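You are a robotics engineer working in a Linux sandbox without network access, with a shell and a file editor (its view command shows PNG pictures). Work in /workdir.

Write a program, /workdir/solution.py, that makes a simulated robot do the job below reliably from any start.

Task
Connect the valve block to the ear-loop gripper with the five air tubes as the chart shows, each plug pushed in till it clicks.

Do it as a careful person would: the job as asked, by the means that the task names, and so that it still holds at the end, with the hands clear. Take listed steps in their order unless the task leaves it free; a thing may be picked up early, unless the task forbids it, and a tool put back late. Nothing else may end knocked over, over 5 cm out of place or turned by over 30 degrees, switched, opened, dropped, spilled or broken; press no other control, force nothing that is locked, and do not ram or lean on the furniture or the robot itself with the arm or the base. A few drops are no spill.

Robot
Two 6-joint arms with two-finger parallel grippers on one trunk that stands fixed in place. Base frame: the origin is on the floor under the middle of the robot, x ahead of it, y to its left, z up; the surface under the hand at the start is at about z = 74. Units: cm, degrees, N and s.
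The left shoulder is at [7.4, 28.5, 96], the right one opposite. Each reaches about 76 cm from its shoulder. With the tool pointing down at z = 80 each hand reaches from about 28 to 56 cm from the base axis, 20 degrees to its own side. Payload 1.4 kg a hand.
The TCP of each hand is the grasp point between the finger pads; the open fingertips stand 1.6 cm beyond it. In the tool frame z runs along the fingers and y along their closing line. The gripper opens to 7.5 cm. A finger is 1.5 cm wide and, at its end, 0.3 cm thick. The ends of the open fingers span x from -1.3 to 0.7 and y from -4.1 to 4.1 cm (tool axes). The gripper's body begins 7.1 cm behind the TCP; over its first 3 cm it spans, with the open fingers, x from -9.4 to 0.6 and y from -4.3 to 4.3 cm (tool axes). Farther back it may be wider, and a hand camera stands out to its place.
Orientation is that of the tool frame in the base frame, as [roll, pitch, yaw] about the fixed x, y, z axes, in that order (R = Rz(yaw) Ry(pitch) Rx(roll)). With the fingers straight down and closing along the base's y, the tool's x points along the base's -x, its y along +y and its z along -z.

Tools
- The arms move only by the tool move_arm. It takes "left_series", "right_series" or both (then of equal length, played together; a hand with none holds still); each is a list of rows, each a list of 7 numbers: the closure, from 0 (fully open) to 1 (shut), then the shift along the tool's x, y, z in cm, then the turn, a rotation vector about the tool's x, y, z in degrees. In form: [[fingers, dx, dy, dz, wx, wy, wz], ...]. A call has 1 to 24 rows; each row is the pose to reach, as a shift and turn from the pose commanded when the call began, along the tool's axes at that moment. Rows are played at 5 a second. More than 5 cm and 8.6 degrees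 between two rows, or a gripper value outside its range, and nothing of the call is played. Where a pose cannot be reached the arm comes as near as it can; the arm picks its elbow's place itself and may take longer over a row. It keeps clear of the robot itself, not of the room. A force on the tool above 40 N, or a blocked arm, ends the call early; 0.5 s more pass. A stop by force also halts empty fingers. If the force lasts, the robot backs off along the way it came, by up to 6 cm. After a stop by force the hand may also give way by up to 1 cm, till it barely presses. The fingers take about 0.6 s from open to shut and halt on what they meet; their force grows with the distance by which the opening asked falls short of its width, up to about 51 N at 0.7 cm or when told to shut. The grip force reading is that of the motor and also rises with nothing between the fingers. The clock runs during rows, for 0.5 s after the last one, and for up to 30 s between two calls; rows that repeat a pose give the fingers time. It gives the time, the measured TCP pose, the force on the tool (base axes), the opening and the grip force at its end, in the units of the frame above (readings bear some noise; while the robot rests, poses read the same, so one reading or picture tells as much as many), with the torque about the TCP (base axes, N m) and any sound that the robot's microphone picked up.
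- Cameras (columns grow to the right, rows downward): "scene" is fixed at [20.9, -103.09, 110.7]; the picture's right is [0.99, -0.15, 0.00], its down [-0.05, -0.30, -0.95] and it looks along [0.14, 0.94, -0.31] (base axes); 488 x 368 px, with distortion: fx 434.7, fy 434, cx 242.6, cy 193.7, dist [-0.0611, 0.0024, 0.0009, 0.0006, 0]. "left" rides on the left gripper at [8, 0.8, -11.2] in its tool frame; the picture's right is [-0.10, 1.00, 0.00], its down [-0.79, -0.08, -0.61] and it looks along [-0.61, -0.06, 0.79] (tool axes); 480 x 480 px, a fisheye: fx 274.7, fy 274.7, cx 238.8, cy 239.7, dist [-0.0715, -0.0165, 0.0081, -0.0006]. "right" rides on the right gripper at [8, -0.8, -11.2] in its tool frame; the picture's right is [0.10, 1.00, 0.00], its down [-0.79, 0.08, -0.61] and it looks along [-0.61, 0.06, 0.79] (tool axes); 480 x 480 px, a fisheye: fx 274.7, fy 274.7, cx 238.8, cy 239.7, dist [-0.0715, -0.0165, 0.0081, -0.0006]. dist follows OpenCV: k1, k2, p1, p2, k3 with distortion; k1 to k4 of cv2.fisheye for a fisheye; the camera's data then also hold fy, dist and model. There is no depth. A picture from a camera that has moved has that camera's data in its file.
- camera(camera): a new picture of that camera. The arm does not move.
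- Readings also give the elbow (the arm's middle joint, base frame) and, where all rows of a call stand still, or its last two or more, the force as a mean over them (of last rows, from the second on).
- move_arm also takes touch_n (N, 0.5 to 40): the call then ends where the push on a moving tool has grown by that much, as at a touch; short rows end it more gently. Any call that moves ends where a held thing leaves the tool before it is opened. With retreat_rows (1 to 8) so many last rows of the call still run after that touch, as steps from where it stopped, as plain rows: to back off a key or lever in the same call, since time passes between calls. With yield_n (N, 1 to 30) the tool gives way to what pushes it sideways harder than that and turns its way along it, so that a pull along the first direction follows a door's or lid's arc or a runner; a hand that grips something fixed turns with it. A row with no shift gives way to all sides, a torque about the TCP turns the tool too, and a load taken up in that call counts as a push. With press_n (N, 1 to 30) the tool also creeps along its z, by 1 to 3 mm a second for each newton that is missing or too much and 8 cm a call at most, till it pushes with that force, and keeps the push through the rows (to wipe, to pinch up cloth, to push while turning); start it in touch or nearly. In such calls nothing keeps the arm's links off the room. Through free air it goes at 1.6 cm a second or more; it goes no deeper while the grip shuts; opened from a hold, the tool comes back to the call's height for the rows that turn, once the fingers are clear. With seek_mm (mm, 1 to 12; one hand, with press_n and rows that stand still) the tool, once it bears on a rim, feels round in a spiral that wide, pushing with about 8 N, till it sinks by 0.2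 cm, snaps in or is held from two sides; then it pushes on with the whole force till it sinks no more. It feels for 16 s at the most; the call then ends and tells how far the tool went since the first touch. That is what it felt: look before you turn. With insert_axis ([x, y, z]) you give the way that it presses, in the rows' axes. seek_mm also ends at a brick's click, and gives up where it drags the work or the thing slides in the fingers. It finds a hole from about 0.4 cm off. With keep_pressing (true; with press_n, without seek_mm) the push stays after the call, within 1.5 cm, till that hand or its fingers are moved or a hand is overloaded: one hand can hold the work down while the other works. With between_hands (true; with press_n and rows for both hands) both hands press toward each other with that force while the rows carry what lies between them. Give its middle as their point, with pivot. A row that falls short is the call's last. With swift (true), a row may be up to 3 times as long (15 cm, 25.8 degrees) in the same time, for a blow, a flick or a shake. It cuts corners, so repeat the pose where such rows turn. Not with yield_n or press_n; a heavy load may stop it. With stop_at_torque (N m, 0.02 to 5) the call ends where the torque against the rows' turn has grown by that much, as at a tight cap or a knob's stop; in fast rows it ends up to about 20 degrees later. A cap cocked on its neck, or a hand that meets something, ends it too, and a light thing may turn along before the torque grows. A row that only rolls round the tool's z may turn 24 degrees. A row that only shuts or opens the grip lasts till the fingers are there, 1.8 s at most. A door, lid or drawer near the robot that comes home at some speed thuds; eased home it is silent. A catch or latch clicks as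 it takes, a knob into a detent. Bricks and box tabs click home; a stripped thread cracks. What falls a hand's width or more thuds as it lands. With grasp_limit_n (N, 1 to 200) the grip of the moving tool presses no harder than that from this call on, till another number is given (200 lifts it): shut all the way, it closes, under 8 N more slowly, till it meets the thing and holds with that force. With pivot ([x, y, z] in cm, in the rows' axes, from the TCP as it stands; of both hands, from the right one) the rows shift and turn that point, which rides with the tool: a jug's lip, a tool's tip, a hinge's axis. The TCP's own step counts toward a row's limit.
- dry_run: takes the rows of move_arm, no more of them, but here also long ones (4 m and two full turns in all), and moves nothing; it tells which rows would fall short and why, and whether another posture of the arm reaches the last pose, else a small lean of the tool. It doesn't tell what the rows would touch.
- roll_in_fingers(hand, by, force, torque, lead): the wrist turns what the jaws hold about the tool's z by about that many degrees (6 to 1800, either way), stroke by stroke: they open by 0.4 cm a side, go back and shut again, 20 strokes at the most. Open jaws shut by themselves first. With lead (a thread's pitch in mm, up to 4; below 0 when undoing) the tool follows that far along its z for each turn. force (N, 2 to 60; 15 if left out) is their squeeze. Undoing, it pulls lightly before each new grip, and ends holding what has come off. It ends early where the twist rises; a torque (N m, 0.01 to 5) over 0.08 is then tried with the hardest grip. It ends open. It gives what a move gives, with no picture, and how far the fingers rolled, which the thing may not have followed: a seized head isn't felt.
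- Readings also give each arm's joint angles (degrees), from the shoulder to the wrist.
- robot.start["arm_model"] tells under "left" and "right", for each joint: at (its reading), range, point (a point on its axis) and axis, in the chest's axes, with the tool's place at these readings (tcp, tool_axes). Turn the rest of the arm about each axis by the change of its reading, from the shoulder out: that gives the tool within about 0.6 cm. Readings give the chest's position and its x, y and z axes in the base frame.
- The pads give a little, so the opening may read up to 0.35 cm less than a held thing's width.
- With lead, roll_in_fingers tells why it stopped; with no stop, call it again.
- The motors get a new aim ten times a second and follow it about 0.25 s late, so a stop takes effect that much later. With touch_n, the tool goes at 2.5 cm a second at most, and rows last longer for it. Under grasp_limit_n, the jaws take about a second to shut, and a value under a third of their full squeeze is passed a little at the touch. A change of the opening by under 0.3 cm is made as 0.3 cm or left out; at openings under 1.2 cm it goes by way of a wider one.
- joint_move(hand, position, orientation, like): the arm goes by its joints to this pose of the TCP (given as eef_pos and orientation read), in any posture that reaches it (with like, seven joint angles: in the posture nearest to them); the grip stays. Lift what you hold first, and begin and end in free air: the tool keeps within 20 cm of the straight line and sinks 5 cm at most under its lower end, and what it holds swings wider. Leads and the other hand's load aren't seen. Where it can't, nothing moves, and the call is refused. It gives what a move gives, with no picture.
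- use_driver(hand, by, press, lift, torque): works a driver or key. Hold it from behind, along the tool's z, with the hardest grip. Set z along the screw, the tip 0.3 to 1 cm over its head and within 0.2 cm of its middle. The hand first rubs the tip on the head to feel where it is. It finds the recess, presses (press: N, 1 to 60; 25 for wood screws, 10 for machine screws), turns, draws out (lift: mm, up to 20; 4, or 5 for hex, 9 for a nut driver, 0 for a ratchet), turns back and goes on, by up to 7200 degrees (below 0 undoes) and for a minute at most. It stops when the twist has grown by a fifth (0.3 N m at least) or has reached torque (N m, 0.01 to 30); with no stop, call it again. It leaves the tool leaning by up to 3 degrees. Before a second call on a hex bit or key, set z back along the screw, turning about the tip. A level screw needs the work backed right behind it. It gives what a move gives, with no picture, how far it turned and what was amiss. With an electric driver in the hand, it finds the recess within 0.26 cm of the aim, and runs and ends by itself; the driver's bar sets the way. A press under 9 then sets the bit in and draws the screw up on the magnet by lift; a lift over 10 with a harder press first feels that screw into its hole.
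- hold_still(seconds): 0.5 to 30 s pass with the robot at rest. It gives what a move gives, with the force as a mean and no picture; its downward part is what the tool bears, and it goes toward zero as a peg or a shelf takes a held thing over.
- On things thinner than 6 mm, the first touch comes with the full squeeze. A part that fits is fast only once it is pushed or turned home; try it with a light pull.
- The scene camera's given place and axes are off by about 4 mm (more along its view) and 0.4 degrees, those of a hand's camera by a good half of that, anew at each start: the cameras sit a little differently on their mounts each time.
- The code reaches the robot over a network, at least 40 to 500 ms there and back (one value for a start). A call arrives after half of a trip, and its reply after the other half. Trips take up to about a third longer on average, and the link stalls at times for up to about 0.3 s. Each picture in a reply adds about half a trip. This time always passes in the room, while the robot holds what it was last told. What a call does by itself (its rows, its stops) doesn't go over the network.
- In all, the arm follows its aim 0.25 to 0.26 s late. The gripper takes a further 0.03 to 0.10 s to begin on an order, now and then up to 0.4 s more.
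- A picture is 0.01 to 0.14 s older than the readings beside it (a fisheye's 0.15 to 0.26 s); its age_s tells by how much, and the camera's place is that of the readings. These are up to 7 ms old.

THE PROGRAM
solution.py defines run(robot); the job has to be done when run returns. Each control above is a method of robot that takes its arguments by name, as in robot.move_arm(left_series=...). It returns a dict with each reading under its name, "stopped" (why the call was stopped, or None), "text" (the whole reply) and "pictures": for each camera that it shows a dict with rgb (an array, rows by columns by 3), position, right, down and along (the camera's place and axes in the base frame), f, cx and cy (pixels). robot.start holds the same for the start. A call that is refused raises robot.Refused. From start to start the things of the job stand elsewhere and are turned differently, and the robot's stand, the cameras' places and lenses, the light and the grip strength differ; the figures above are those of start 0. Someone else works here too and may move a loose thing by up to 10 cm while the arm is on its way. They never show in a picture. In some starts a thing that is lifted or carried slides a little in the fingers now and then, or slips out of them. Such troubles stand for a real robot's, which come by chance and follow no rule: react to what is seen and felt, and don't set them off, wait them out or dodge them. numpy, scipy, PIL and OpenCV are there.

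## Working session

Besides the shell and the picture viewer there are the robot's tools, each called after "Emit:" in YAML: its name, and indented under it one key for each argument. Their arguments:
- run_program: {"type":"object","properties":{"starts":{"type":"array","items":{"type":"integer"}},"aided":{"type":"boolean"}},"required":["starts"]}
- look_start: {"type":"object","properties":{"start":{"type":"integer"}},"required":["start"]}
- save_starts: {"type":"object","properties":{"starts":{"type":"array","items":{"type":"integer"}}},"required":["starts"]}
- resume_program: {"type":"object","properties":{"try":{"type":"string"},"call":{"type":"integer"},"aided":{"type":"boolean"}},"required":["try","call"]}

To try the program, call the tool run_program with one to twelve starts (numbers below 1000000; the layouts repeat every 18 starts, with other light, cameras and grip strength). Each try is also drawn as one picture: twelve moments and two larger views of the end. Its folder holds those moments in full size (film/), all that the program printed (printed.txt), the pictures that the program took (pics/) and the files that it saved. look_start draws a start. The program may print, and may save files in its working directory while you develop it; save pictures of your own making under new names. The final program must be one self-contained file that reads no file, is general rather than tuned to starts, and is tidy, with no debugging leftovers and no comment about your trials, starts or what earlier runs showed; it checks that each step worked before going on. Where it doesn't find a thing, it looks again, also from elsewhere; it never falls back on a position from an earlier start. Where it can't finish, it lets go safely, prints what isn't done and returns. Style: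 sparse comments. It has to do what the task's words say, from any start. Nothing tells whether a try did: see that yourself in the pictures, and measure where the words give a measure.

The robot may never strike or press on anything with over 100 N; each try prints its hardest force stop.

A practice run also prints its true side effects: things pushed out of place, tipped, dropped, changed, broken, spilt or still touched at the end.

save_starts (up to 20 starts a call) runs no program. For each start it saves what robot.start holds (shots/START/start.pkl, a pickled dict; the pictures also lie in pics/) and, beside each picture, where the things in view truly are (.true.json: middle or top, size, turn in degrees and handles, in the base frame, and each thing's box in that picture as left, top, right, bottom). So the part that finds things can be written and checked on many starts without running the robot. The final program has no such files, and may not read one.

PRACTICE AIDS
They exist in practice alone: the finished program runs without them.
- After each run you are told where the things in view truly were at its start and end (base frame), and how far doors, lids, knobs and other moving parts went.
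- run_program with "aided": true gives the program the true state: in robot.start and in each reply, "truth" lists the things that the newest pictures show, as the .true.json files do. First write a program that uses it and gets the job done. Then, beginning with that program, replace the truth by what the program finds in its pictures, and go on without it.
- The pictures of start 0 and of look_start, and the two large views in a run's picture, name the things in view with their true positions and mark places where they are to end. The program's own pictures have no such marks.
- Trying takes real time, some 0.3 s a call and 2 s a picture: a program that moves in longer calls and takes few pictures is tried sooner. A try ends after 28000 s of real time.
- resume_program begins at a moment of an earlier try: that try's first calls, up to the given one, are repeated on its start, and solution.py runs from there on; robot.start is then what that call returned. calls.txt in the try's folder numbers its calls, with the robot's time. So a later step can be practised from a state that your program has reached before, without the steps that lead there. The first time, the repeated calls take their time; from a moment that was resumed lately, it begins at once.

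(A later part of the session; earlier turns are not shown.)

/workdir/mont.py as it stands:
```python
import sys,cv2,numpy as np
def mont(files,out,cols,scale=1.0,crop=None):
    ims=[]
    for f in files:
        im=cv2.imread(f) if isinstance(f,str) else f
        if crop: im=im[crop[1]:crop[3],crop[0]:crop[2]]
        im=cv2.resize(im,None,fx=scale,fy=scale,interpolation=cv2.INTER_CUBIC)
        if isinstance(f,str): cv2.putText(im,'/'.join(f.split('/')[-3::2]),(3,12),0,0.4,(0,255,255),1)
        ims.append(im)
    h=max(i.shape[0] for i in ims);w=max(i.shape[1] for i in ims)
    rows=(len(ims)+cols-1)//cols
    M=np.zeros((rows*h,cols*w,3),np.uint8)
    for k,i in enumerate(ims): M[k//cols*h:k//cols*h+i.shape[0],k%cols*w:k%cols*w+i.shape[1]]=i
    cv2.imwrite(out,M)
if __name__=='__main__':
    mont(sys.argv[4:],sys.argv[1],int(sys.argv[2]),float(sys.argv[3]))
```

```bash
cd /workdir && cut -c1-220 src/c_block.py && cat src/dbg.py lg.py pv.py build.py ed.py && ls runs runs/009*
```

```text
class Block:
    """A row of five ports, found by its brass rings and its lettering.

    Its frame: origin in the middle port, x away from the robot, y to the left.
    """

    STEP = 0.08
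    ACROSS = np.array([0., -1., 0.])
    ROWS = {"ring": np.array([-1., 0., 0.]), "top": np.array([-1., 0., 0.]), "front": -UP}

    def __init__(self, kind):
        self.kind, self.pose = kind, None
        sheet = cv2.imdecode(np.frombuffer(base64.b64decode(LETTERING[kind]), np.uint8), 0).astype(np.float32)
        x, y = np.abs(plane(np.zeros(3), self.ROWS["ring"], self.ACROSS, 1.12, 1.12, self.STEP)[..., :2]).T
        ring = np.float32(np.exp(-((np.maximum(y, 0.5 * y + 0.866 * x) - 0.69) / 0.17) ** 2)).T
        width = sheet.shape[1] // 5 if kind == "gripper" else 27
        self.marks = []
        for k, name in enumerate(PORTS[kind]):
            port, columns = self.port(name), slice(k * width, (k + 1) * width)
            self.marks += [("ring", port, ring), ("top", port + [-1.95, 0, 0], sheet[:23, columns]),
                           ("front", port + [-FRONT, 0, -1.1], sheet[23:46, columns])]
        for k in range(3):
            self.marks.append(("front", np.array([-FRONT, PITCH * (1 - k), -2.85]), sheet[46:, 51 * k:51 * k + 51]))

    def port(self, name):
        return np.array([0, PITCH * (2 - PORTS[self.kind].index(name)), 0])

    def port_of(self, colour):
        return self.port(CHART[colour][self.kind == "gripper"])

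    def boxes(self, margin=0.0):
        """The body, the plugs on it, what is mounted behind it and the chart."""
        spans = [([-FRONT, -10.7, -4], [1.8, 10.7, 0]), ([-0.9, -9.3, 0], [0.9, 9.3, 3.5]),
                 ([-0.5, -13.2, -4], [8, 13.2, -3]), ([1.8, -10.7, -4], [8, 10.7, 4]), ([10.5, -14, -4], [36, 14, 22])]
        return [(self.pose, np.array(low) - margin, np.array(high) + margin) for low, high in spans]

    def search(self, view):
        """Look for the lettering of the top face all over the back of the table."""
        best, step = (3.5, None), 2 * self.STEP
        for yaw in range(-24, 25, 3):
            R = turn(UP * yaw)
            grid = plane(np.array([50, view.camera.p[1], BLOCK_TOP]), R @ self.ROWS["top"], R @ self.ACROSS, 16, 30, step)
            images = {"ring": view.sample(view.brass, grid), "top": view.sample(view.grey, grid)}
            votes = 0
            for face, centre, pattern in self.marks:
                if face in images:
                    small = cv2.GaussianBlur(pattern, (0, 0), 1.0)[::2, ::2]
                    match = cv2.dilate(cv2.matchTemplate(images[face], small, cv2.TM_CCOEFF_NORMED), np.ones((3, 5)))
                    shift = (np.array(small.shape[::-1]) - 1) / 2 + centre[1::-1] / step
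                    votes += cv2.warpAffine(np.maximum(match, 0) ** 2, np.c_[np.eye(2), shift], grid.shape[1::-1])
            if votes.max() > best[0]:
                best = votes.max(), Pose(grid[np.unravel_index(votes.argmax(), votes.shape)], R)
        return best[1] and self.locate(view, best[1], 8)

    def locate(self, view, guess, needed=5):
        """The block's pose in this picture, refined from a guess; None where too little of it shows."""
        x = np.zeros(6)

        def pose(x):
            return Pose(guess.p + x[:3], turn(x[3:]) @ guess.R)

        def errors(x):
            return np.r_[(view.project(pose(x).at(points)) - pixels).ravel(), x[:3] / 6, x[3:] / 12]

        for reach, tolerance in ((1.2, 3), (0.64, 1), (0.32, 0.5), (0.24, 0.4)):
            points, pixels = self._match(view, pose(x), reach)
            if len(points) < needed:
                return None
            x = least_squares(errors, x, loss="cauchy", f_scale=tolerance).x
        good = np.hypot(*errors(x)[:-6].reshape(-1, 2).T) < 0.8
        self.quality = (good.sum(), len(good))  #D
        return pose(x) if good.sum() >= needed and np.ptp(points[good, 1]) > 8 else None

    def _match(self, view, pose, reach):
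        points, pixels = [], []
        for face, centre, pattern in self.marks:
            pixel = view.project(pose.at(centre))
            if np.hypot(*(pixel - view.c)) > 255 or pixel.min() < 8 or pixel.max() > 2 * view.c.min() - 8:
                continue
            halves = (np.array(pattern.shape) - 1) / 2 * self.STEP + reach
            grid = pose.at(plane(centre, self.ROWS[face], self.ACROSS, *halves, self.STEP))
            match = cv2.matchTemplate(view.sample(view.brass if face == "ring" else view.grey, grid), pattern,
                                      cv2.TM_CCOEFF_NORMED)
            j, i = np.unravel_index(match.argmax(), match.shape)
            if match[j, i] > (0.4 if face == "ring" else 0.55) and 0 < min(i, j) and max(i, j) < len(match) - 1:
                row, column = (k + (a - c) / (2 * (a - 2 * b + c) - 1e-9) - (len(match) - 1) / 2
                               for k, (a, b, c) in ((j, match[j - 1:j + 2, i]), (i, match[j, i - 1:i + 2])))
                points.append(centre)
                pixels.append(view.project(pose.at(centre + self.STEP * (row * self.ROWS[face] + column * self.ACROSS))))
        return np.array(points), np.array(pixels)
import pickle, time, builtins
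np.set_printoptions(precision=2, suppress=True, linewidth=200)
class Debug:
    def __init__(s): s.calls=0; s.things=[]; s.t=0; s.log=[]; s.lines=[]; s.job=None; s.t0=time.time(); s.pic=None
    def begin(s,job): s.job=job
    def say(s,*a):
        s.lines.append(f"[{s.calls}] "+" ".join(str(x) for x in a))
        if str(a[0]).startswith(("Trying","Stopped","SUM")): builtins.print(f"[{s.calls}]",*a)
    def picture(s,arm,reply):
        s.calls+=1; s.things=reply.get('truth') or s.things
        s.log.append(('pic',s.calls,arm.side,arm.q.copy(),arm.offset.copy(),arm.width,(arm.mount.p.copy(),arm.mount.R),arm.finger_shift,reply.get('truth')))
    def move(s,reply):
        s.calls+=1; s.t=reply['t']; s.last=reply
        extra=[l for l in reply['text'].splitlines() if not l.startswith(('left','right','chest','t:'))]
        if extra or reply['stopped']: s.say('   !!',reply['stopped'],extra)
        s.log.append(('move',s.calls,reply['text']))
    def lag(s,arm,q):
        s.log.append(('lag',s.calls,arm.side,q,arm.q.copy(),arm.aim.copy()))
        e=arm.tool().p-arm.tool(q).p
        if np.linalg.norm(e)>0.8: s.say('   miss',arm.side,e,arm.aim-arm.q)
    def truth(s,colour,p):
        T=[t for t in s.things if t['name']==colour+' plug']
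        if not T: return ''
        t=min(T,key=lambda t:np.linalg.norm(np.array(t['centre'])-p)); return f"true {t['centre']} {t['yaw']} {t['tilt']}"
    def survey(s,loose): s.say('survey',' '.join(f"{c}:"+','.join(f"({p.p[0]:.0f} {p.p[1]:.0f} {p.heading:.0f})" for p in P) for c,P in loose.items() if P))
    def plug(s,arm,plug,near):
        s.say('   see',[(p.p[:2].round(2).tolist(),int(p.heading),round(float(p.score),2),(np.array([AXIS,[0,1,0]])@(p.view.tool.local(p.p)-HELD)).round(2).tolist()) for p in near],s.truth(plug.colour,plug.p))
    def hand(s,view,colour,profile): pass
    def task(s,job,arm,plug):
        s.say(f'== {plug.colour} {arm.side} at',plug.p[:2],plug.heading,f't={s.t} real={time.time()-s.t0:.0f}'); s.state(job); s.flush()
    def state(s,job):
        d={'seated':set(job.seated),'arms':[{k:v for k,v in a.__dict__.items() if k in('offset','sag','closure','aim','finger_shift','zero','limits','points','axes')}|{'home':(a.home.p,a.home.R),'mount':(a.mount.p,a.mount.R),'block':a.block.pose and (a.block.pose.p,a.block.pose.R)} for a in job.arms]}
        s.log.append(('state',s.calls,pickle.dumps(d)))
    def flush(s):
        open('log.txt','w').write('\n'.join(s.lines)+'\n'); pickle.dump(s.log,open('log.pkl','wb'))
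    def end(s,job):
        s.say(f'SUM seated {len(job.seated)} t={s.t} real={time.time()-s.t0:.0f}'); s.flush()
DBG=Debug(); print=DBG.say
import sys,re
run=sys.argv[1]; a=int(sys.argv[2]) if len(sys.argv)>2 else 0; b=int(sys.argv[3]) if len(sys.argv)>3 else 9999; pat=sys.argv[4] if len(sys.argv)>4 else '.'
for l in open(f'/workdir/runs/{run}/log.txt'):
    m=re.match(r'\[(\d+)\]',l)
    if m and a<=int(m[1])<=b and re.search(pat,l): print(re.sub(r' +',' ',l.rstrip()).replace('[ ','[').replace(' ]',']')[:170])
# usage: pv.py cols scale [crop=x0,y0,x1,y1] run:call,call ...
import sys,pickle,glob,cv2,numpy as np,os
from mont import mont
def files(run):
    L=[e for e in pickle.load(open(f'/workdir/runs/{run}/log.pkl','rb')) if e[0]=='pic']
    F=[f for f in sorted(glob.glob(f'/workdir/runs/{run}/pics/*.png'),key=lambda f:int(os.path.basename(f).split('_')[0])) if not os.path.basename(f).startswith('000')]
    return list(zip(L,F[-len(L):] if len(F)>len(L) and 'res' in sys.argv else F))
if __name__=='__main__':
    cols,scale=int(sys.argv[1]),float(sys.argv[2]); crop=None; ims=[]
    for a in sys.argv[3:]:
        if a.startswith('crop='): crop=[int(v) for v in a[5:].split(',')]; continue
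        if a=='res': continue
        run,calls=a.split(':'); P=files(run)
        for c in calls.split(','):
            e,f=min(P,key=lambda p:abs(p[0][1]-int(c))); im=cv2.imread(f)
            if crop: im=im[crop[1]:crop[3],crop[0]:crop[2]]
            im=cv2.resize(im,None,fx=scale,fy=scale,interpolation=cv2.INTER_CUBIC); cv2.putText(im,f'{run[4:]}:{e[1]}',(3,12),0,0.45,(0,255,255),1); ims.append(im)
    mont(ims,'/workdir/v/a.png',cols)
import sys,pickle,base64,textwrap,numpy as np,cv2
M=pickle.load(open('/workdir/blk2.pkl','rb')); L='# The blocks\' lettering (top labels, front labels, title) as small grey PNG pictures.\nLETTERING = {\n'
for k in ('valve','gripper'):
    P,T=M[k][:2]
    def norm(t): lo,hi=np.percentile(t,[1,99]); return np.round(np.clip((t-lo)/(hi-lo),0,1)*7).astype(np.uint8)*36
    rows=[np.hstack([norm(t) for t in ts]) for ts in (T[1:15:3],T[2:15:3],T[15:])]
    w=max(r.shape[1] for r in rows); S=np.vstack([np.pad(r,((0,0),(0,w-r.shape[1])),mode='edge') for r in rows])
    import io; from PIL import Image
    im=Image.fromarray(S//36,'P'); im.putpalette([v*36 for v in range(8) for _ in range(3)]); f=io.BytesIO(); im.save(f,'PNG',optimize=True,bits=4)
    b=base64.b64encode(f.getvalue()).decode()
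    L+=f'    "{k}":\n'+'\n'.join(f'        "{l}"' for l in textwrap.wrap(b,108))+',\n'
L+='}\n'
parts=[open(f'/workdir/src/{n}.py').read() for n in ('a_base','b_view','c_block','d_arm','e_job')]
final='final' in sys.argv
src='\n\n'.join(parts[:1]+([] if final else [open('/workdir/src/dbg.py').read()])+parts[1:]+[L])
if final: src=''.join(l for l in src.splitlines(True) if not l.rstrip().endswith('#D'))
for a in sys.argv[1:]:
    if a.endswith('.py'): src+='\n\n'+open(a).read()
open('/workdir/solution.py','w').write(src); print(len(src),len(L))
def sub(path,old,new,count=1):
    s=open(path).read(); assert s.count(old)>=1,(path,old[:60]); assert count!=1 or s.count(old)==1,('multi',old[:60]); open(path,'w').write(s.replace(old,new))
def between(path,a,b,new):
    s=open(path).read(); i=s.index(a); j=s.index(b,i+len(a)) if b else len(s); open(path,'w').write(s[:i]+new+s[j:])
A,B,C,D,E_=[f'/workdir/src/{n}.py' for n in ('a_base','b_view','c_block','d_arm','e_job')]
runs:
002_start0
003_start0
004_start0
004_start1
004_start10
004_start11
004_start2
004_start3
004_start4
004_start5
004_start6
004_start7
004_start8
004_start9
005_start0
006_start0
007_start0
007_start1
007_start2
008_start0
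008_start1
009_start0
009_start1
009_start2

runs/009_start0:
calls.txt
film
film.png
log.pkl
log.txt
pics
printed.txt
solution.py

runs/009_start1:
calls.txt
film
film.png
log.pkl
log.txt
pics
printed.txt
solution.py

runs/009_start2:
calls.txt
film
film.png
log.pkl
log.txt
pics
printed.txt
solution.py
```

```bash
cd /workdir && python3 lg.py 009_start0 0 9999 '==|!!|Trying|survey|lay|width|held [0-9-]|push|miss|foreign' | grep -v "tip "
```

```text
[12] survey blue:(29 -39 266),(31 18 86) red:(35 -36 264),(40 22 82) yellow:(29 -53 274),(24 4 94) green:(41 -48 270),(42 10 80) black:(39 -54 270),(39 4 82)
[12] == green left at [41.69 9.77] 80.0 t=9.6 real=14
[14] foreign 0
[19] width 1.47 [0.21 -0.14 -0.14]
[21] held 0.2250000000000001
[28] !! None ['heard: snap']
[28] push 15 heard: snap [-0.48 -0.02 -0.71]
[35] survey blue:(29 -39 266),(31 18 84) red:(35 -36 264),(40 22 86) yellow:(24 4 94),(29 -53 274) green:(40 -51 260) black:(39 3 84),(39 -54 270)
[35] == green right at [40.41 -51.47] 260.0 t=44.0 real=71
[37] foreign 91
[44] width 1.46 [-0.03 0.1 0.12]
[45] lay [34.5 -47. 74.7] -90
[52] survey blue:(31 18 84),(29 -39 266) red:(35 -35 264),(40 22 84) yellow:(24 4 94),(29 -53 274) green:(34 -47 268) black:(39 3 86),(39 -55 264)
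[52] == green right at [34.25 -46.79] 268.0 t=67.1 real=104
[54] foreign 0
[59] width 1.46 [0.08 0.03 -0.26]
[61] held 0.07500000000000018
[68] !! None ['heard: snap']
[68] push 15 heard: snap [-0.75 -0.02 -0.84]
[75] survey blue:(29 -39 266),(31 18 86) red:(35 -35 264),(40 22 84) yellow:(24 4 94),(29 -53 274) black:(39 -55 264),(39 3 86)
[75] == black right at [38.91 -54.64] 264.0 t=101.2 real=163
[77] foreign 0
[82] width 1.46 [0.07 -0.21 -0.18]
[84] held -0.02499999999999991
[91] push 15 [-0.74 -0.03 -0.53]
[92] push 21 [-1.03 -0.01 -1.14]
[93] !! stopped in row 4 (right hand): the arm was blocked; the commanded pose is now the measured one ['stops so far: 1', 'stopped in row 4 (right hand): the arm was blo
[93] Trying again: a move was stopped: stopped in row 4 (right hand): the arm was blocked; the commanded pose is now the measured one
[94] !! None ['stops so far: 1']
[94] lay [34.5 -48.5 74.7] -90
[95] !! None ['stops so far: 1']
[96] !! None ['stops so far: 1']
[97] !! None ['stops so far: 1']
[98] !! None ['stops so far: 1']
[99] !! None ['stops so far: 1']
[101] survey blue:(29 -39 266),(31 18 84) red:(35 -36 264),(40 22 86) yellow:(24 5 92),(29 -53 274) black:(34 -50 220),(39 5 70)
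[101] == red left at [40.21 21.88] 86.0 t=143.9 real=261
[102] !! None ['stops so far: 1']
[103] foreign 0
[104] !! None ['stops so far: 1']
[106] !! None ['stops so far: 1']
[108] !! None ['stops so far: 1']
[108] width 1.46 [0.21 0.02 -0.41]
[109] !! None ['stops so far: 1']
[110] held 0.025000000000000355
[111] !! None ['stops so far: 1']
[113] !! None ['stops so far: 1']
[115] !! None ['stops so far: 1']
[117] !! None ['stops so far: 1']
[118] !! None ['stops so far: 1']
[120] !! None ['stops so far: 1']
[122] !! None ['heard: snap', 'stops so far: 1']
[122] push 15 heard: snap [-0.29 -0.12 -0.78]
[123] !! None ['stops so far: 1']
[125] !! None ['stops so far: 1']
[126] !! None ['stops so far: 1']
[127] !! None ['stops so far: 1']
[129] survey blue:(28 -39 266),(31 18 84) red:(33 -38 274) yellow:(29 -53 274),(24 4 94) black:(34 -50 220),(39 5 72)
[129] == red right at [33.47 -38.07] 274.0 t=184.7 real=332
[130] !! None ['stops so far: 1']
[131] foreign 0
[132] !! None ['stops so far: 1']
[134] !! None ['stops so far: 1']
[136] !! None ['stops so far: 1']
[136] width 1.42 [-0.03 0.1 -0.36]
[137] !! None ['stops so far: 1']
[138] held 0.125
[139] !! None ['stops so far: 1']
[141] !! None ['stops so far: 1']
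[143] !! None ['stops so far: 1']
[145] !! None ['heard: snap', 'stops so far: 1']
[145] push 15 heard: snap [-0.9 -0.05 -1.34]
[146] !! None ['stops so far: 1']
[148] !! None ['stops so far: 1']
[149] !! None ['stops so far: 1']
[150] !! None ['stops so far: 1']
[152] survey blue:(29 -39 264),(31 18 84) yellow:(29 -53 274),(24 5 94) black:(34 -50 218),(39 5 72)
[152] == black right at [33.82 -49.61] 218.0 t=218.5 real=404
[153] !! None ['stops so far: 1']
[154] foreign 0
[155] !! None ['stops so far: 1']
[157] !! None ['stops so far: 1']
[159] !! None ['stops so far: 1']
[161] !! None ['stops so far: 1']
[161] width 1.28 [0.07 0.13 -0.08]
[162] !! None ['stops so far: 1']
[163] held 0.42500000000000027
[164] !! None ['stops so far: 1']
[166] !! None ['stops so far: 1']
[168] !! None ['stops so far: 1']
[170] !! None ['stops so far: 1']
[171] !! None ['stops so far: 1']
[173] !! None ['stops so far: 1']
[175] !! None ['stops so far: 1']
[176] !! None ['stops so far: 1']
[178] !! None ['stops so far: 1']
[180] !! None ['stops so far: 1']
[180] push 15 [-0.87 0.25 -0.83]
[181] !! None ['stops so far: 1']
[181] push 21 [-1.17 0.13 -1.41]
[182] !! stopped in row 4 (right hand): the arm was blocked; the commanded pose is now the measured one ['stops so far: 2', 'stopped in row 4 (right hand): the arm was bl
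[182] Trying again: a move was stopped: stopped in row 4 (right hand): the arm was blocked; the commanded pose is now the measured one
[183] !! None ['stops so far: 2']
[183] miss right [-0.44 0.07 -0.88] [-0.12 -2.3 0.86 -4.18 -0.19 -0.22]
[183] lay [34.5 -39.5 74.7] -90
[184] !! None ['stops so far: 2']
[185] !! None ['stops so far: 2']
[186] !! None ['stops so far: 2']
[187] !! None ['stops so far: 2']
[188] !! None ['stops so far: 2']
[190] survey blue:(29 -39 264),(31 19 84) yellow:(29 -53 274),(24 5 92) black:(35 -40 226),(39 9 28)
[190] == black left at [39.3 9.27] 28.0 t=276.3 real=561
[191] !! None ['stops so far: 2']
[192] foreign 0
[193] !! None ['stops so far: 2']
[195] !! None ['stops so far: 2']
[197] !! None ['stops so far: 2']
[197] width 1.46 [0.05 0.03 -0.34]
[198] !! None ['stops so far: 2']
[199] held 0.17500000000000027
[200] !! None ['stops so far: 2']
[202] !! None ['stops so far: 2']
[204] !! None ['stops so far: 2']
[206] !! None ['stops so far: 2']
[206] push 15 [-0.16 0.22 -0.86]
[207] !! None ['heard: snap', 'stops so far: 2']
[207] push 21 heard: snap [-0.31 0.32 -1.6]
[208] !! None ['stops so far: 2']
[210] !! None ['stops so far: 2']
[211] !! None ['stops so far: 2']
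[212] !! None ['stops so far: 2']
[214] survey blue:(29 -39 266),(31 18 84) yellow:(24 4 94),(29 -53 274) black:(31 -44 296)
[214] == black right at [31.35 -43.9] 296.0 t=319.2 real=669
[215] !! None ['stops so far: 2']
[216] foreign 0
[217] !! None ['stops so far: 2']
[219] !! None ['stops so far: 2']
[221] !! None ['stops so far: 2']
[223] !! None ['stops so far: 2']
[225] !! None ['stops so far: 2']
[227] !! None ['stops so far: 2']
[228] Trying again: the hand does not settle at the black plug
[229] !! None ['stops so far: 2']
[230] !! None ['stops so far: 2']
[232] survey blue:(29 -40 270),(31 17 82) yellow:(24 4 92),(29 -53 274) black:(31 -44 298)
[232] == black right at [31.37 -44.46] 298.0 t=345.4 real=716
[233] !! None ['stops so far: 2']
[234] foreign 0
[235] !! None ['stops so far: 2']
[237] !! None ['stops so far: 2']
[239] !! None ['stops so far: 2']
[239] width 1.28 [0.15 -0.32 0.28]
[240] !! None ['stops so far: 2']
[241] held 0.025000000000000355
[242] !! None ['stops so far: 2']
[244] !! None ['stops so far: 2']
[246] !! None ['stops so far: 2']
[248] !! None ['stops so far: 2']
[249] !! None ['stops so far: 2']
[251] !! None ['stops so far: 2']
[253] !! None ['stops so far: 2']
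[254] !! None ['stops so far: 2']
[256] !! None ['stops so far: 2']
[258] !! None ['stops so far: 2']
[259] !! None ['stops so far: 2']
[261] !! None ['stops so far: 2']
[263] !! None ['stops so far: 2']
[264] !! None ['stops so far: 2']
[266] !! None ['stops so far: 2']
[268] !! None ['stops so far: 2']
[269] !! None ['stops so far: 2']
[271] !! None ['stops so far: 2']
[273] !! None ['stops so far: 2']
[273] push 15 [-0.9 0.17 -0.96]
[274] !! None ['stops so far: 2']
[274] push 21 [-1.15 0.19 -1.47]
[275] !! stopped in row 3 (right hand): the arm was blocked; the commanded pose is now the measured one ['stops so far: 3', 'stopped in row 3 (right hand): the arm was bl
[275] Trying again: a move was stopped: stopped in row 3 (right hand): the arm was blocked; the commanded pose is now the measured one
[276] !! None ['stops so far: 3']
[276] lay [36. -41. 74.7] -90
[277] !! None ['stops so far: 3']
[278] !! None ['stops so far: 3']
[279] !! None ['stops so far: 3']
[280] !! None ['stops so far: 3']
[281] !! None ['stops so far: 3']
[283] survey blue:(31 17 84),(29 -41 262) yellow:(24 5 94),(29 -53 274) black:(36 -42 254)
[283] == black right at [36.1 -42.06] 254.0 t=425.3 real=907
[284] !! None ['stops so far: 3']
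[285] foreign 0
[286] !! None ['stops so far: 3']
[288] !! None ['stops so far: 3']
[289] Trying again: the black plug is lost from sight
[290] !! None ['stops so far: 3']
[291] !! None ['stops so far: 3']
[293] survey blue:(31 17 82),(29 -41 264) yellow:(24 5 92),(29 -53 274) black:(36 -44 252)
[293] == black right at [36.17 -43.74] 252.0 t=439.5 real=932
[294] !! None ['stops so far: 3']
[294] miss right [-0.88 -0.15 -0.5] [0.24 -0.43 -0.34 -0.66 0.62 -0.73]
[295] foreign 0
[296] !! None ['stops so far: 3']
[298] !! None ['stops so far: 3']
[299] Trying again: the black plug is lost from sight
[300] !! None ['stops so far: 3']
[301] !! None ['stops so far: 3']
[303] survey blue:(31 17 82),(29 -41 264) yellow:(24 4 92),(29 -53 274) black:(36 -45 252)
[303] == black right at [36.03 -44.76] 252.0 t=452.8 real=955
[304] !! None ['stops so far: 3']
[305] foreign 0
[306] !! None ['stops so far: 3']
[308] !! None ['stops so far: 3']
[309] Trying again: the black plug is lost from sight
[310] !! None ['stops so far: 3']
[311] !! None ['stops so far: 3']
[313] survey blue:(29 -41 262),(31 17 82) yellow:(24 4 94),(29 -53 274) black:(36 -46 254)
[313] == black right at [36.42 -46.09] 254.0 t=466.3 real=980
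[314] !! None ['stops so far: 3']
[315] foreign 0
[316] !! None ['stops so far: 3']
[318] !! None ['stops so far: 3']
[320] !! None ['stops so far: 3']
[320] width 1.49 [0.25 0.11 -0.23]
[321] !! None ['stops so far: 3']
[322] held 0.375
[323] !! None ['stops so far: 3']
[325] !! None ['stops so far: 3']
[327] !! None ['stops so far: 3']
[329] !! None ['heard: snap', 'stops so far: 3']
[329] push 15 heard: snap [-0.81 0.13 -1.38]
[330] !! None ['stops so far: 3']
[332] !! None ['stops so far: 3']
[333] !! None ['stops so far: 3']
[334] !! None ['stops so far: 3']
[336] survey blue:(29 -41 264),(31 17 82) yellow:(24 4 94),(29 -54 274)
[336] == blue right at [28.64 -40.62] 264.0 t=500.3 real=1053
[337] !! None ['stops so far: 3']
[338] foreign 76
[339] !! None ['stops so far: 3']
[341] !! None ['stops so far: 3']
[343] !! None ['stops so far: 3']
[345] !! None ['stops so far: 3']
[345] width 1.46 [0.04 -0.23 -0.27]
[346] !! None ['stops so far: 3']
[346] lay [34.5 -41. 74.7] -90
[347] !! None ['stops so far: 3']
[348] !! None ['stops so far: 3']
[349] !! None ['stops so far: 3']
[350] !! None ['stops so far: 3']
[351] !! None ['stops so far: 3']
[353] survey blue:(31 17 84),(34 -41 272) yellow:(27 4 104),(30 -53 258)
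[353] == blue left at [30.72 17.17] 84.0 t=523.0 real=1090
[354] !! None ['stops so far: 3']
[355] foreign 0
[356] !! None ['stops so far: 3']
[358] !! None ['stops so far: 3']
[360] !! None ['stops so far: 3']
[360] width 1.46 [0.01 -0.19 -0.39]
[361] !! None ['stops so far: 3']
[362] held 0.2250000000000001
[363] !! None ['stops so far: 3']
[365] !! None ['stops so far: 3']
[367] !! None ['stops so far: 3']
[369] !! None ['heard: snap', 'stops so far: 3']
[369] push 15 heard: snap [-0.15 0.11 -1.1]
[370] !! None ['stops so far: 3']
[372] !! None ['stops so far: 3']
[373] !! None ['stops so far: 3']
[374] !! None ['stops so far: 3']
```

View /workdir/runs/009_start0/film.png

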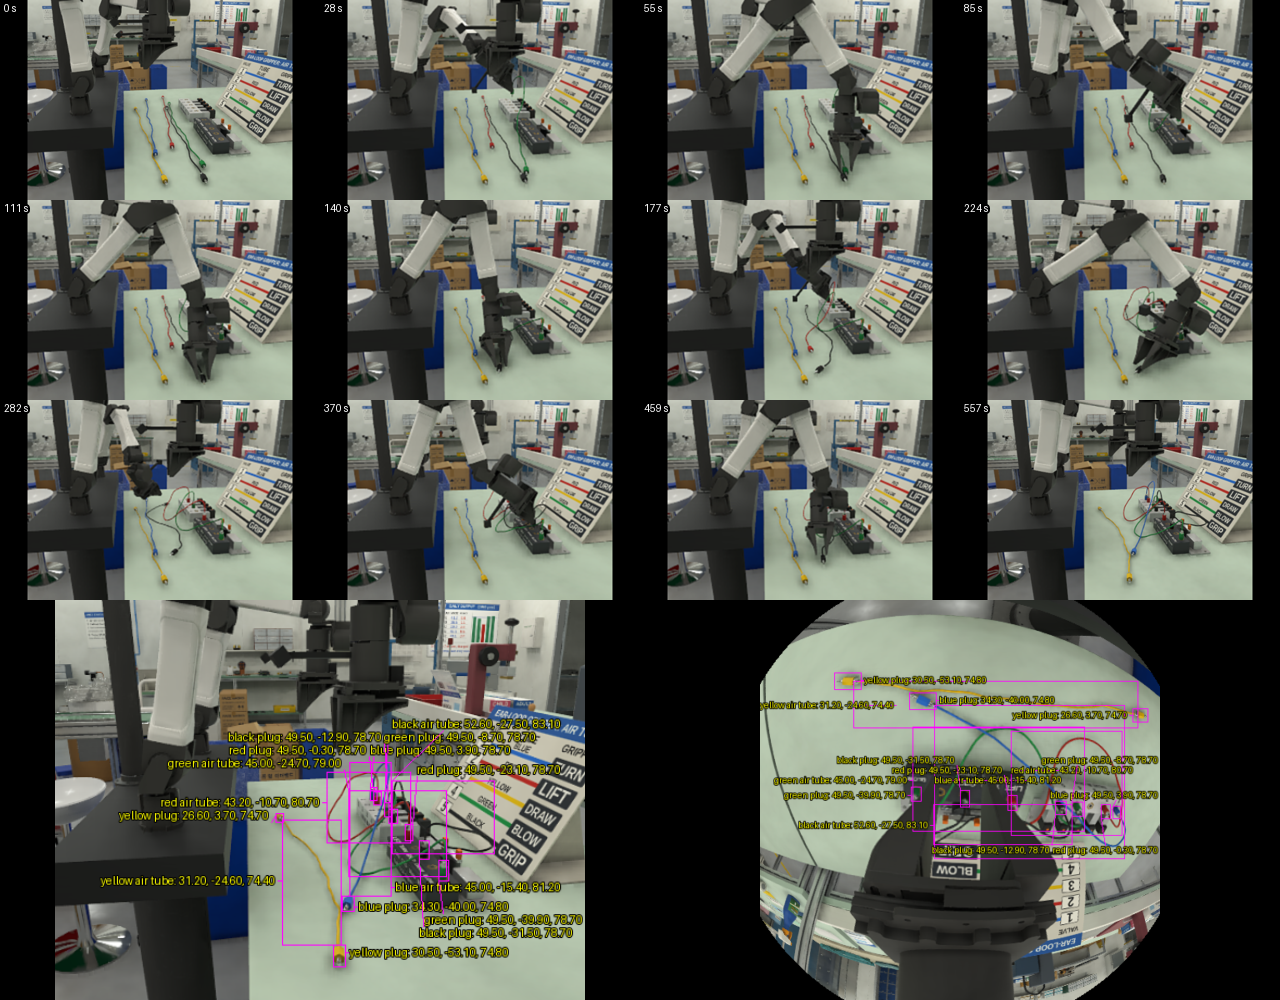

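```bash
cd /workdir && sed -i "s/if not l.startswith(('left','right','chest','t:'))/if not l.startswith(('left','right','chest','t:','stops so far'))/" src/dbg.py && sed -i "s/if m and a<=int(m\[1\])<=b and re.search(pat,l)/if m and a<=int(m[1])<=b and re.search(pat,l) and \"None ['stops so far\" not in l/" lg.py && python3 lg.py 009_start0 75 94; python3 lg.py 009_start0 152 183;  python3 lg.py 009_start0 214 330 'see|glide|tip|push|width|=='
```

```text
[75] survey blue:(29 -39 266),(31 18 86) red:(35 -35 264),(40 22 84) yellow:(24 4 94),(29 -53 274) black:(39 -55 264),(39 3 86)
[75] == black right at [38.91 -54.64] 264.0 t=101.2 real=163
[77] see [([39.0, -54.96], 262, 1.0, [3.26, -0.43])] true [39.0, -54.7, 74.7] -7.0 90
[77] foreign 0
[79] see [([38.9, -54.86], 262, 1.0, [-0.04, 0.35])] true [39.0, -54.7, 74.7] -7.0 90
[79] glide 1.5 [0.23 0.03 -0.02] [-0.38 -0.2 -0.06]
[81] see [([38.97, -54.79], 256, 1.0, [-0.16, 0.01])] true [39.0, -54.7, 74.7] -7.0 90
[81] glide -0.5 [0.05 -0.08 0.33] [-0.37 -0.03 -0.07]
[82] width 1.46 [0.07 -0.21 -0.18]
[84] held -0.02499999999999991
[86] tip [-1.31 -0.29 5.01] held -0.02 w 1.46 marks 17 tilt [-0.21 0.7 -0.03] true [48.2, -31.8, 85.2] -150.0 2
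[88] tip [0.42 0.21 1.01] held 0.03 w 1.46 marks 16 tilt [-0.15 -0.87 0.29] true [49.7, -31.3, 81.2] -150.0 1
[90] tip [0.22 -0. -0.49] held 0.03 w 1.46 marks 17 tilt [0.38 0.15 -0.36] true [49.6, -31.5, 79.7] -151.0 1
[91] push 15 [-0.74 -0.03 -0.53]
[92] push 21 [-1.03 -0.01 -1.14]
[93] !! stopped in row 4 (right hand): the arm was blocked; the commanded pose is now the measured one ['stops so far: 1', 'stopped in row 4 (right hand): the arm was blo
[93] Trying again: a move was stopped: stopped in row 4 (right hand): the arm was blocked; the commanded pose is now the measured one
[94] lay [34.5 -48.5 74.7] -90
[152] survey blue:(29 -39 264),(31 18 84) yellow:(29 -53 274),(24 5 94) black:(34 -50 218),(39 5 72)
[152] == black right at [33.82 -49.61] 218.0 t=218.5 real=404
[154] see [([33.57, -50.01], 220, 1.0, [3.25, 0.12])] true [33.7, -49.8, 74.8] -49.0 90
[154] foreign 0
[156] see [([33.81, -49.71], 220, 1.0, [-0.62, 0.11])] true [33.7, -49.8, 74.8] -49.0 90
[156] glide 1.5 [-0.23 -0.1 -0.13] [-0.13 0.49 -0.17]
[158] see [([34.08, -49.61], 224, 1.0, [-0.34, -0.05])] true [33.9, -49.9, 74.9] -42.0 97
[158] glide -0.5 [-0.04 -0.02 0.37] [0.07 0.02 0.09]
[160] see [([33.97, -49.8], 224, 1.0, [0.11, -0.08])] true [33.9, -49.9, 75.0] -43.0 98
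[160] glide -0.5 [-0.07 -0.05 0.37] [-0.27 -0.2 0.38]
[161] width 1.28 [0.07 0.13 -0.08]
[163] held 0.42500000000000027
[165] tip [-1.35 -0.26 4.71] held 0.38 w 1.26 marks 17 tilt [-0.33 0.47 0.05] true [47.9, -31.7, 85.0] -122.0 7
[167] tip [-0.06 0.15 0.71] held 0.38 w 1.26 marks 16 tilt [-0.57 -0.02 0.46] true [49.1, -31.3, 80.9] -121.0 7
[169] tip [0.26 -0.15 -0.16] held 0.38 w 1.26 marks 15 tilt [0.46 -0.21 -0.32] true [49.4, -31.6, 80.1] -122.0 7
[172] tip [-0.14 -0.02 0.65] held 0.38 w 1.26 marks 16 tilt [0.25 0.45 0.01] true [49.1, -31.5, 80.9] -121.0 7
[174] tip [0.22 0.01 -0.14] held 0.38 w 1.26 marks 16 tilt [0.17 -0.38 -0.08] true [49.4, -31.5, 80.1] -121.0 7
[177] tip [0.36 0.03 0.73] held 0.38 w 1.26 marks 16 tilt [0.02 0.17 -0.] true [49.5, -31.5, 80.9] -121.0 7
[179] tip [0.47 -0.05 -0.31] held 0.43 w 1.26 marks 15 tilt [0.11 -0.3 -0.02] true [49.6, -31.5, 79.9] -121.0 7
[180] push 15 [-0.87 0.25 -0.83]
[181] push 21 [-1.17 0.13 -1.41]
[182] !! stopped in row 4 (right hand): the arm was blocked; the commanded pose is now the measured one ['stops so far: 2', 'stopped in row 4 (right hand): the arm was bl
[182] Trying again: a move was stopped: stopped in row 4 (right hand): the arm was blocked; the commanded pose is now the measured one
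[183] miss right [-0.44 0.07 -0.88] [-0.12 -2.3 0.86 -4.18 -0.19 -0.22]
[183] lay [34.5 -39.5 74.7] -90
[214] == black right at [31.35 -43.9] 296.0 t=319.2 real=669
[216] see [([31.74, -43.95], 296, 1.0, [3.15, -0.54])] true [31.6, -44.0, 74.8] -153.0 87
[218] see [([31.54, -44.0], 296, 1.0, [0.12, 0.24])] true [31.6, -44.0, 74.8] -153.0 87
[218] glide 1.5 [0.02 0.14 -0.07] [-0.07 0.49 0.26]
[220] see [([31.6, -44.09], 296, 1.0, [-0.34, -0.31])] true [31.7, -44.1, 74.9] -150.0 84
[220] glide -0.5 [-0.14 -0.47 0.55] [-1.99 -0.07 -0.33]
[222] see [([31.61, -44.19], 292, 1.0, [-0.37, -0.1])] true [31.7, -44.2, 74.9] -149.0 82
[222] glide -0.5 [0.02 -0.44 0.55] [-1.65 -0.13 -0.41]
[224] see [([31.61, -44.19], 296, 1.0, [-0.42, -0.08])] true [31.6, -44.3, 74.9] -149.0 82
[224] glide -0.5 [0.02 -0.39 0.58] [-1.72 -0.24 -0.35]
[226] see [([31.58, -44.34], 300, 1.0, [-0.31, -0.27])] true [31.6, -44.3, 74.9] -148.0 82
[226] glide -0.5 [-0.2 -0.48 0.59] [-2.02 0.01 -0.39]
[228] see [([31.48, -44.36], 298, 1.0, [-0.53, -0.05])] true [31.5, -44.4, 74.9] -149.0 83
[228] glide -0.5 [0. -0.49 0.64] [-2.01 -0.33 -0.45]
[232] == black right at [31.37 -44.46] 298.0 t=345.4 real=716
[234] see [([31.58, -44.35], 298, 1.0, [3.1, -0.59])] true [31.5, -44.4, 74.8] -149.0 85
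[236] see [([31.39, -44.45], 298, 1.0, [0.1, 0.14])] true [31.5, -44.4, 74.8] -149.0 85
[236] glide 1.5 [-0.04 0.02 -0.11] [0. 0.54 0.32]
[238] see [([31.51, -44.49], 294, 1.0, [-0.14, 0.18])] true [31.6, -44.5, 74.9] -148.0 81
[238] glide -0.5 [0.3 -0.11 0.68] [-1.45 -0.3 0.25]
[239] width 1.28 [0.15 -0.32 0.28]
[243] tip [-1.51 -0.27 4.52] held -0.02 w 1.26 marks 16 tilt [-0.55 0.82 -0.21] true [48.4, -31.7, 84.8] 118.0 6
[245] tip [0.11 0.03 0.67] held -0.02 w 1.26 marks 15 tilt [-0.71 -0.2 0.04] true [49.9, -31.4, 80.9] 118.0 7
[247] tip [0.23 -0.03 -0.14] held 0.03 w 1.26 marks 15 tilt [0.42 -0.49 0.22] true [50.0, -31.5, 80.1] 118.0 7
[250] tip [-0.12 -0.09 0.51] held 0.08 w 1.26 marks 15 tilt [0.27 0.47 0.3] true [49.7, -31.6, 80.7] 118.0 6
[252] tip [0.09 0.1 -0.14] held 0.03 w 1.26 marks 15 tilt [0.14 -0.19 -0.26] true [49.9, -31.4, 80.1] 118.0 6
[255] tip [0.16 -0.16 0.8] held -0.02 w 1.26 marks 16 tilt [-0.25 0.09 -0.01] true [50.0, -31.6, 81.0] 119.0 6
[257] tip [0.55 0.08 -0.14] held 0.03 w 1.26 marks 15 tilt [0.53 -0.24 -0.11] true [50.3, -31.4, 80.1] 118.0 6
[260] tip [-0.46 0.08 0.6] held 0.08 w 1.26 marks 16 tilt [-0.05 0.64 0.04] true [49.4, -31.4, 80.8] 119.0 5
[262] tip [-0.25 -0.01 -0.2] held 0.03 w 1.26 marks 15 tilt [0.43 -0.33 -0.2] true [49.5, -31.5, 80.0] 119.0 6
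[265] tip [0.39 0.14 0.36] held 0.12 w 1.26 marks 15 tilt [0.07 0.39 -0.02] true [50.2, -31.3, 80.6] 119.0 6
[267] tip [0.84 -0.03 -0.13] held -0.02 w 1.26 marks 15 tilt [0.43 -0.36 -0.19] true [50.6, -31.5, 80.1] 119.0 6
[270] tip [-0.73 -0.13 0.73] held -0.02 w 1.26 marks 16 tilt [-0.08 0.21 0.] true [49.1, -31.6, 81.0] 119.0 6
[272] tip [-0.5 0.01 -0.51] held 0.08 w 1.26 marks 15 tilt [0.2 0.51 -0.43] true [49.3, -31.5, 79.7] 119.0 5
[273] push 15 [-0.9 0.17 -0.96]
[274] push 21 [-1.15 0.19 -1.47]
[283] == black right at [36.1 -42.06] 254.0 t=425.3 real=907
[285] see [([35.97, -42.02], 262, 1.0, [2.72, -0.64])] true [36.1, -41.8, 75.0] 167.0 67
[287] see [([35.83, -42.29], 258, 1.0, [0.22, -0.37])] true [36.0, -42.2, 74.9] 164.0 81
[287] glide 1.5 [-0.43 0.02 -0.] [-0.32 0.98 0.02]
[289] see [] true [35.9, -43.0, 74.9] 170.0 96
[293] == black right at [36.17 -43.74] 252.0 t=439.5 real=932
[295] see [([35.94, -43.76], 262, 0.87, [2.51, -0.71])] true [36.0, -43.6, 75.0] 169.0 67
[297] see [([35.84, -43.78], 264, 1.0, [-0.07, -0.33])] true [35.9, -43.7, 74.9] 171.0 80
[297] glide 1.5 [-0.4 -0.03 -0.06] [-0.37 0.67 0.03]
[299] see [] true [36.0, -44.1, 74.9] 172.0 94
[303] == black right at [36.03 -44.76] 252.0 t=452.8 real=955
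[305] see [([36.04, -44.66], 262, 0.98, [2.58, -0.37])] true [36.1, -44.5, 75.0] 170.0 67
[307] see [([36.0, -44.95], 260, 1.0, [0.3, -0.46])] true [36.1, -44.9, 74.9] 171.0 81
[307] glide 1.5 [-0.43 0.08 -0.13] [-0.08 0.74 -0.03]
[309] see [] true [36.2, -45.4, 74.8] 172.0 93
[313] == black right at [36.42 -46.09] 254.0 t=466.3 real=980
[315] see [([36.37, -45.96], 266, 1.0, [2.59, -0.51])] true [36.4, -45.8, 75.0] 175.0 67
[317] see [([36.33, -46.16], 266, 1.0, [0.27, -0.1])] true [36.3, -46.0, 74.9] 175.0 77
[317] glide 1.5 [-0.11 0.09 -0.01] [-0.29 0.11 -0.3]
[319] see [([36.34, -46.33], 264, 1.0, [0.17, 0.14])] true [36.4, -46.4, 74.8] 176.0 92
[319] glide -0.5 [0.17 -0.01 0.26] [-0.2 0.36 0.43]
[320] width 1.49 [0.25 0.11 -0.23]
[324] tip [-1.31 -0.32 4.65] held 0.38 w 1.47 marks 17 tilt [-0.6 0.56 -0.12] true [48.2, -31.8, 84.9] 88.0 2
[326] tip [0.08 0.14 0.8] held 0.38 w 1.47 marks 16 tilt [-0.39 -0.05 -0.09] true [49.5, -31.3, 81.0] 88.0 2
[328] tip [0.14 0. -0.42] held 0.43 w 1.46 marks 16 tilt [0.4 -0.49 0.45] true [49.5, -31.5, 79.8] 88.0 1
[329] push 15 heard: snap [-0.81 0.13 -1.38]
```

```bash
cd /workdir && python3 pv.py 4 1.0 crop=90,90,390,340 009_start0:81,84,88,90,160,163,177,179,238,241,270,272
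```

```text
(no output)
```

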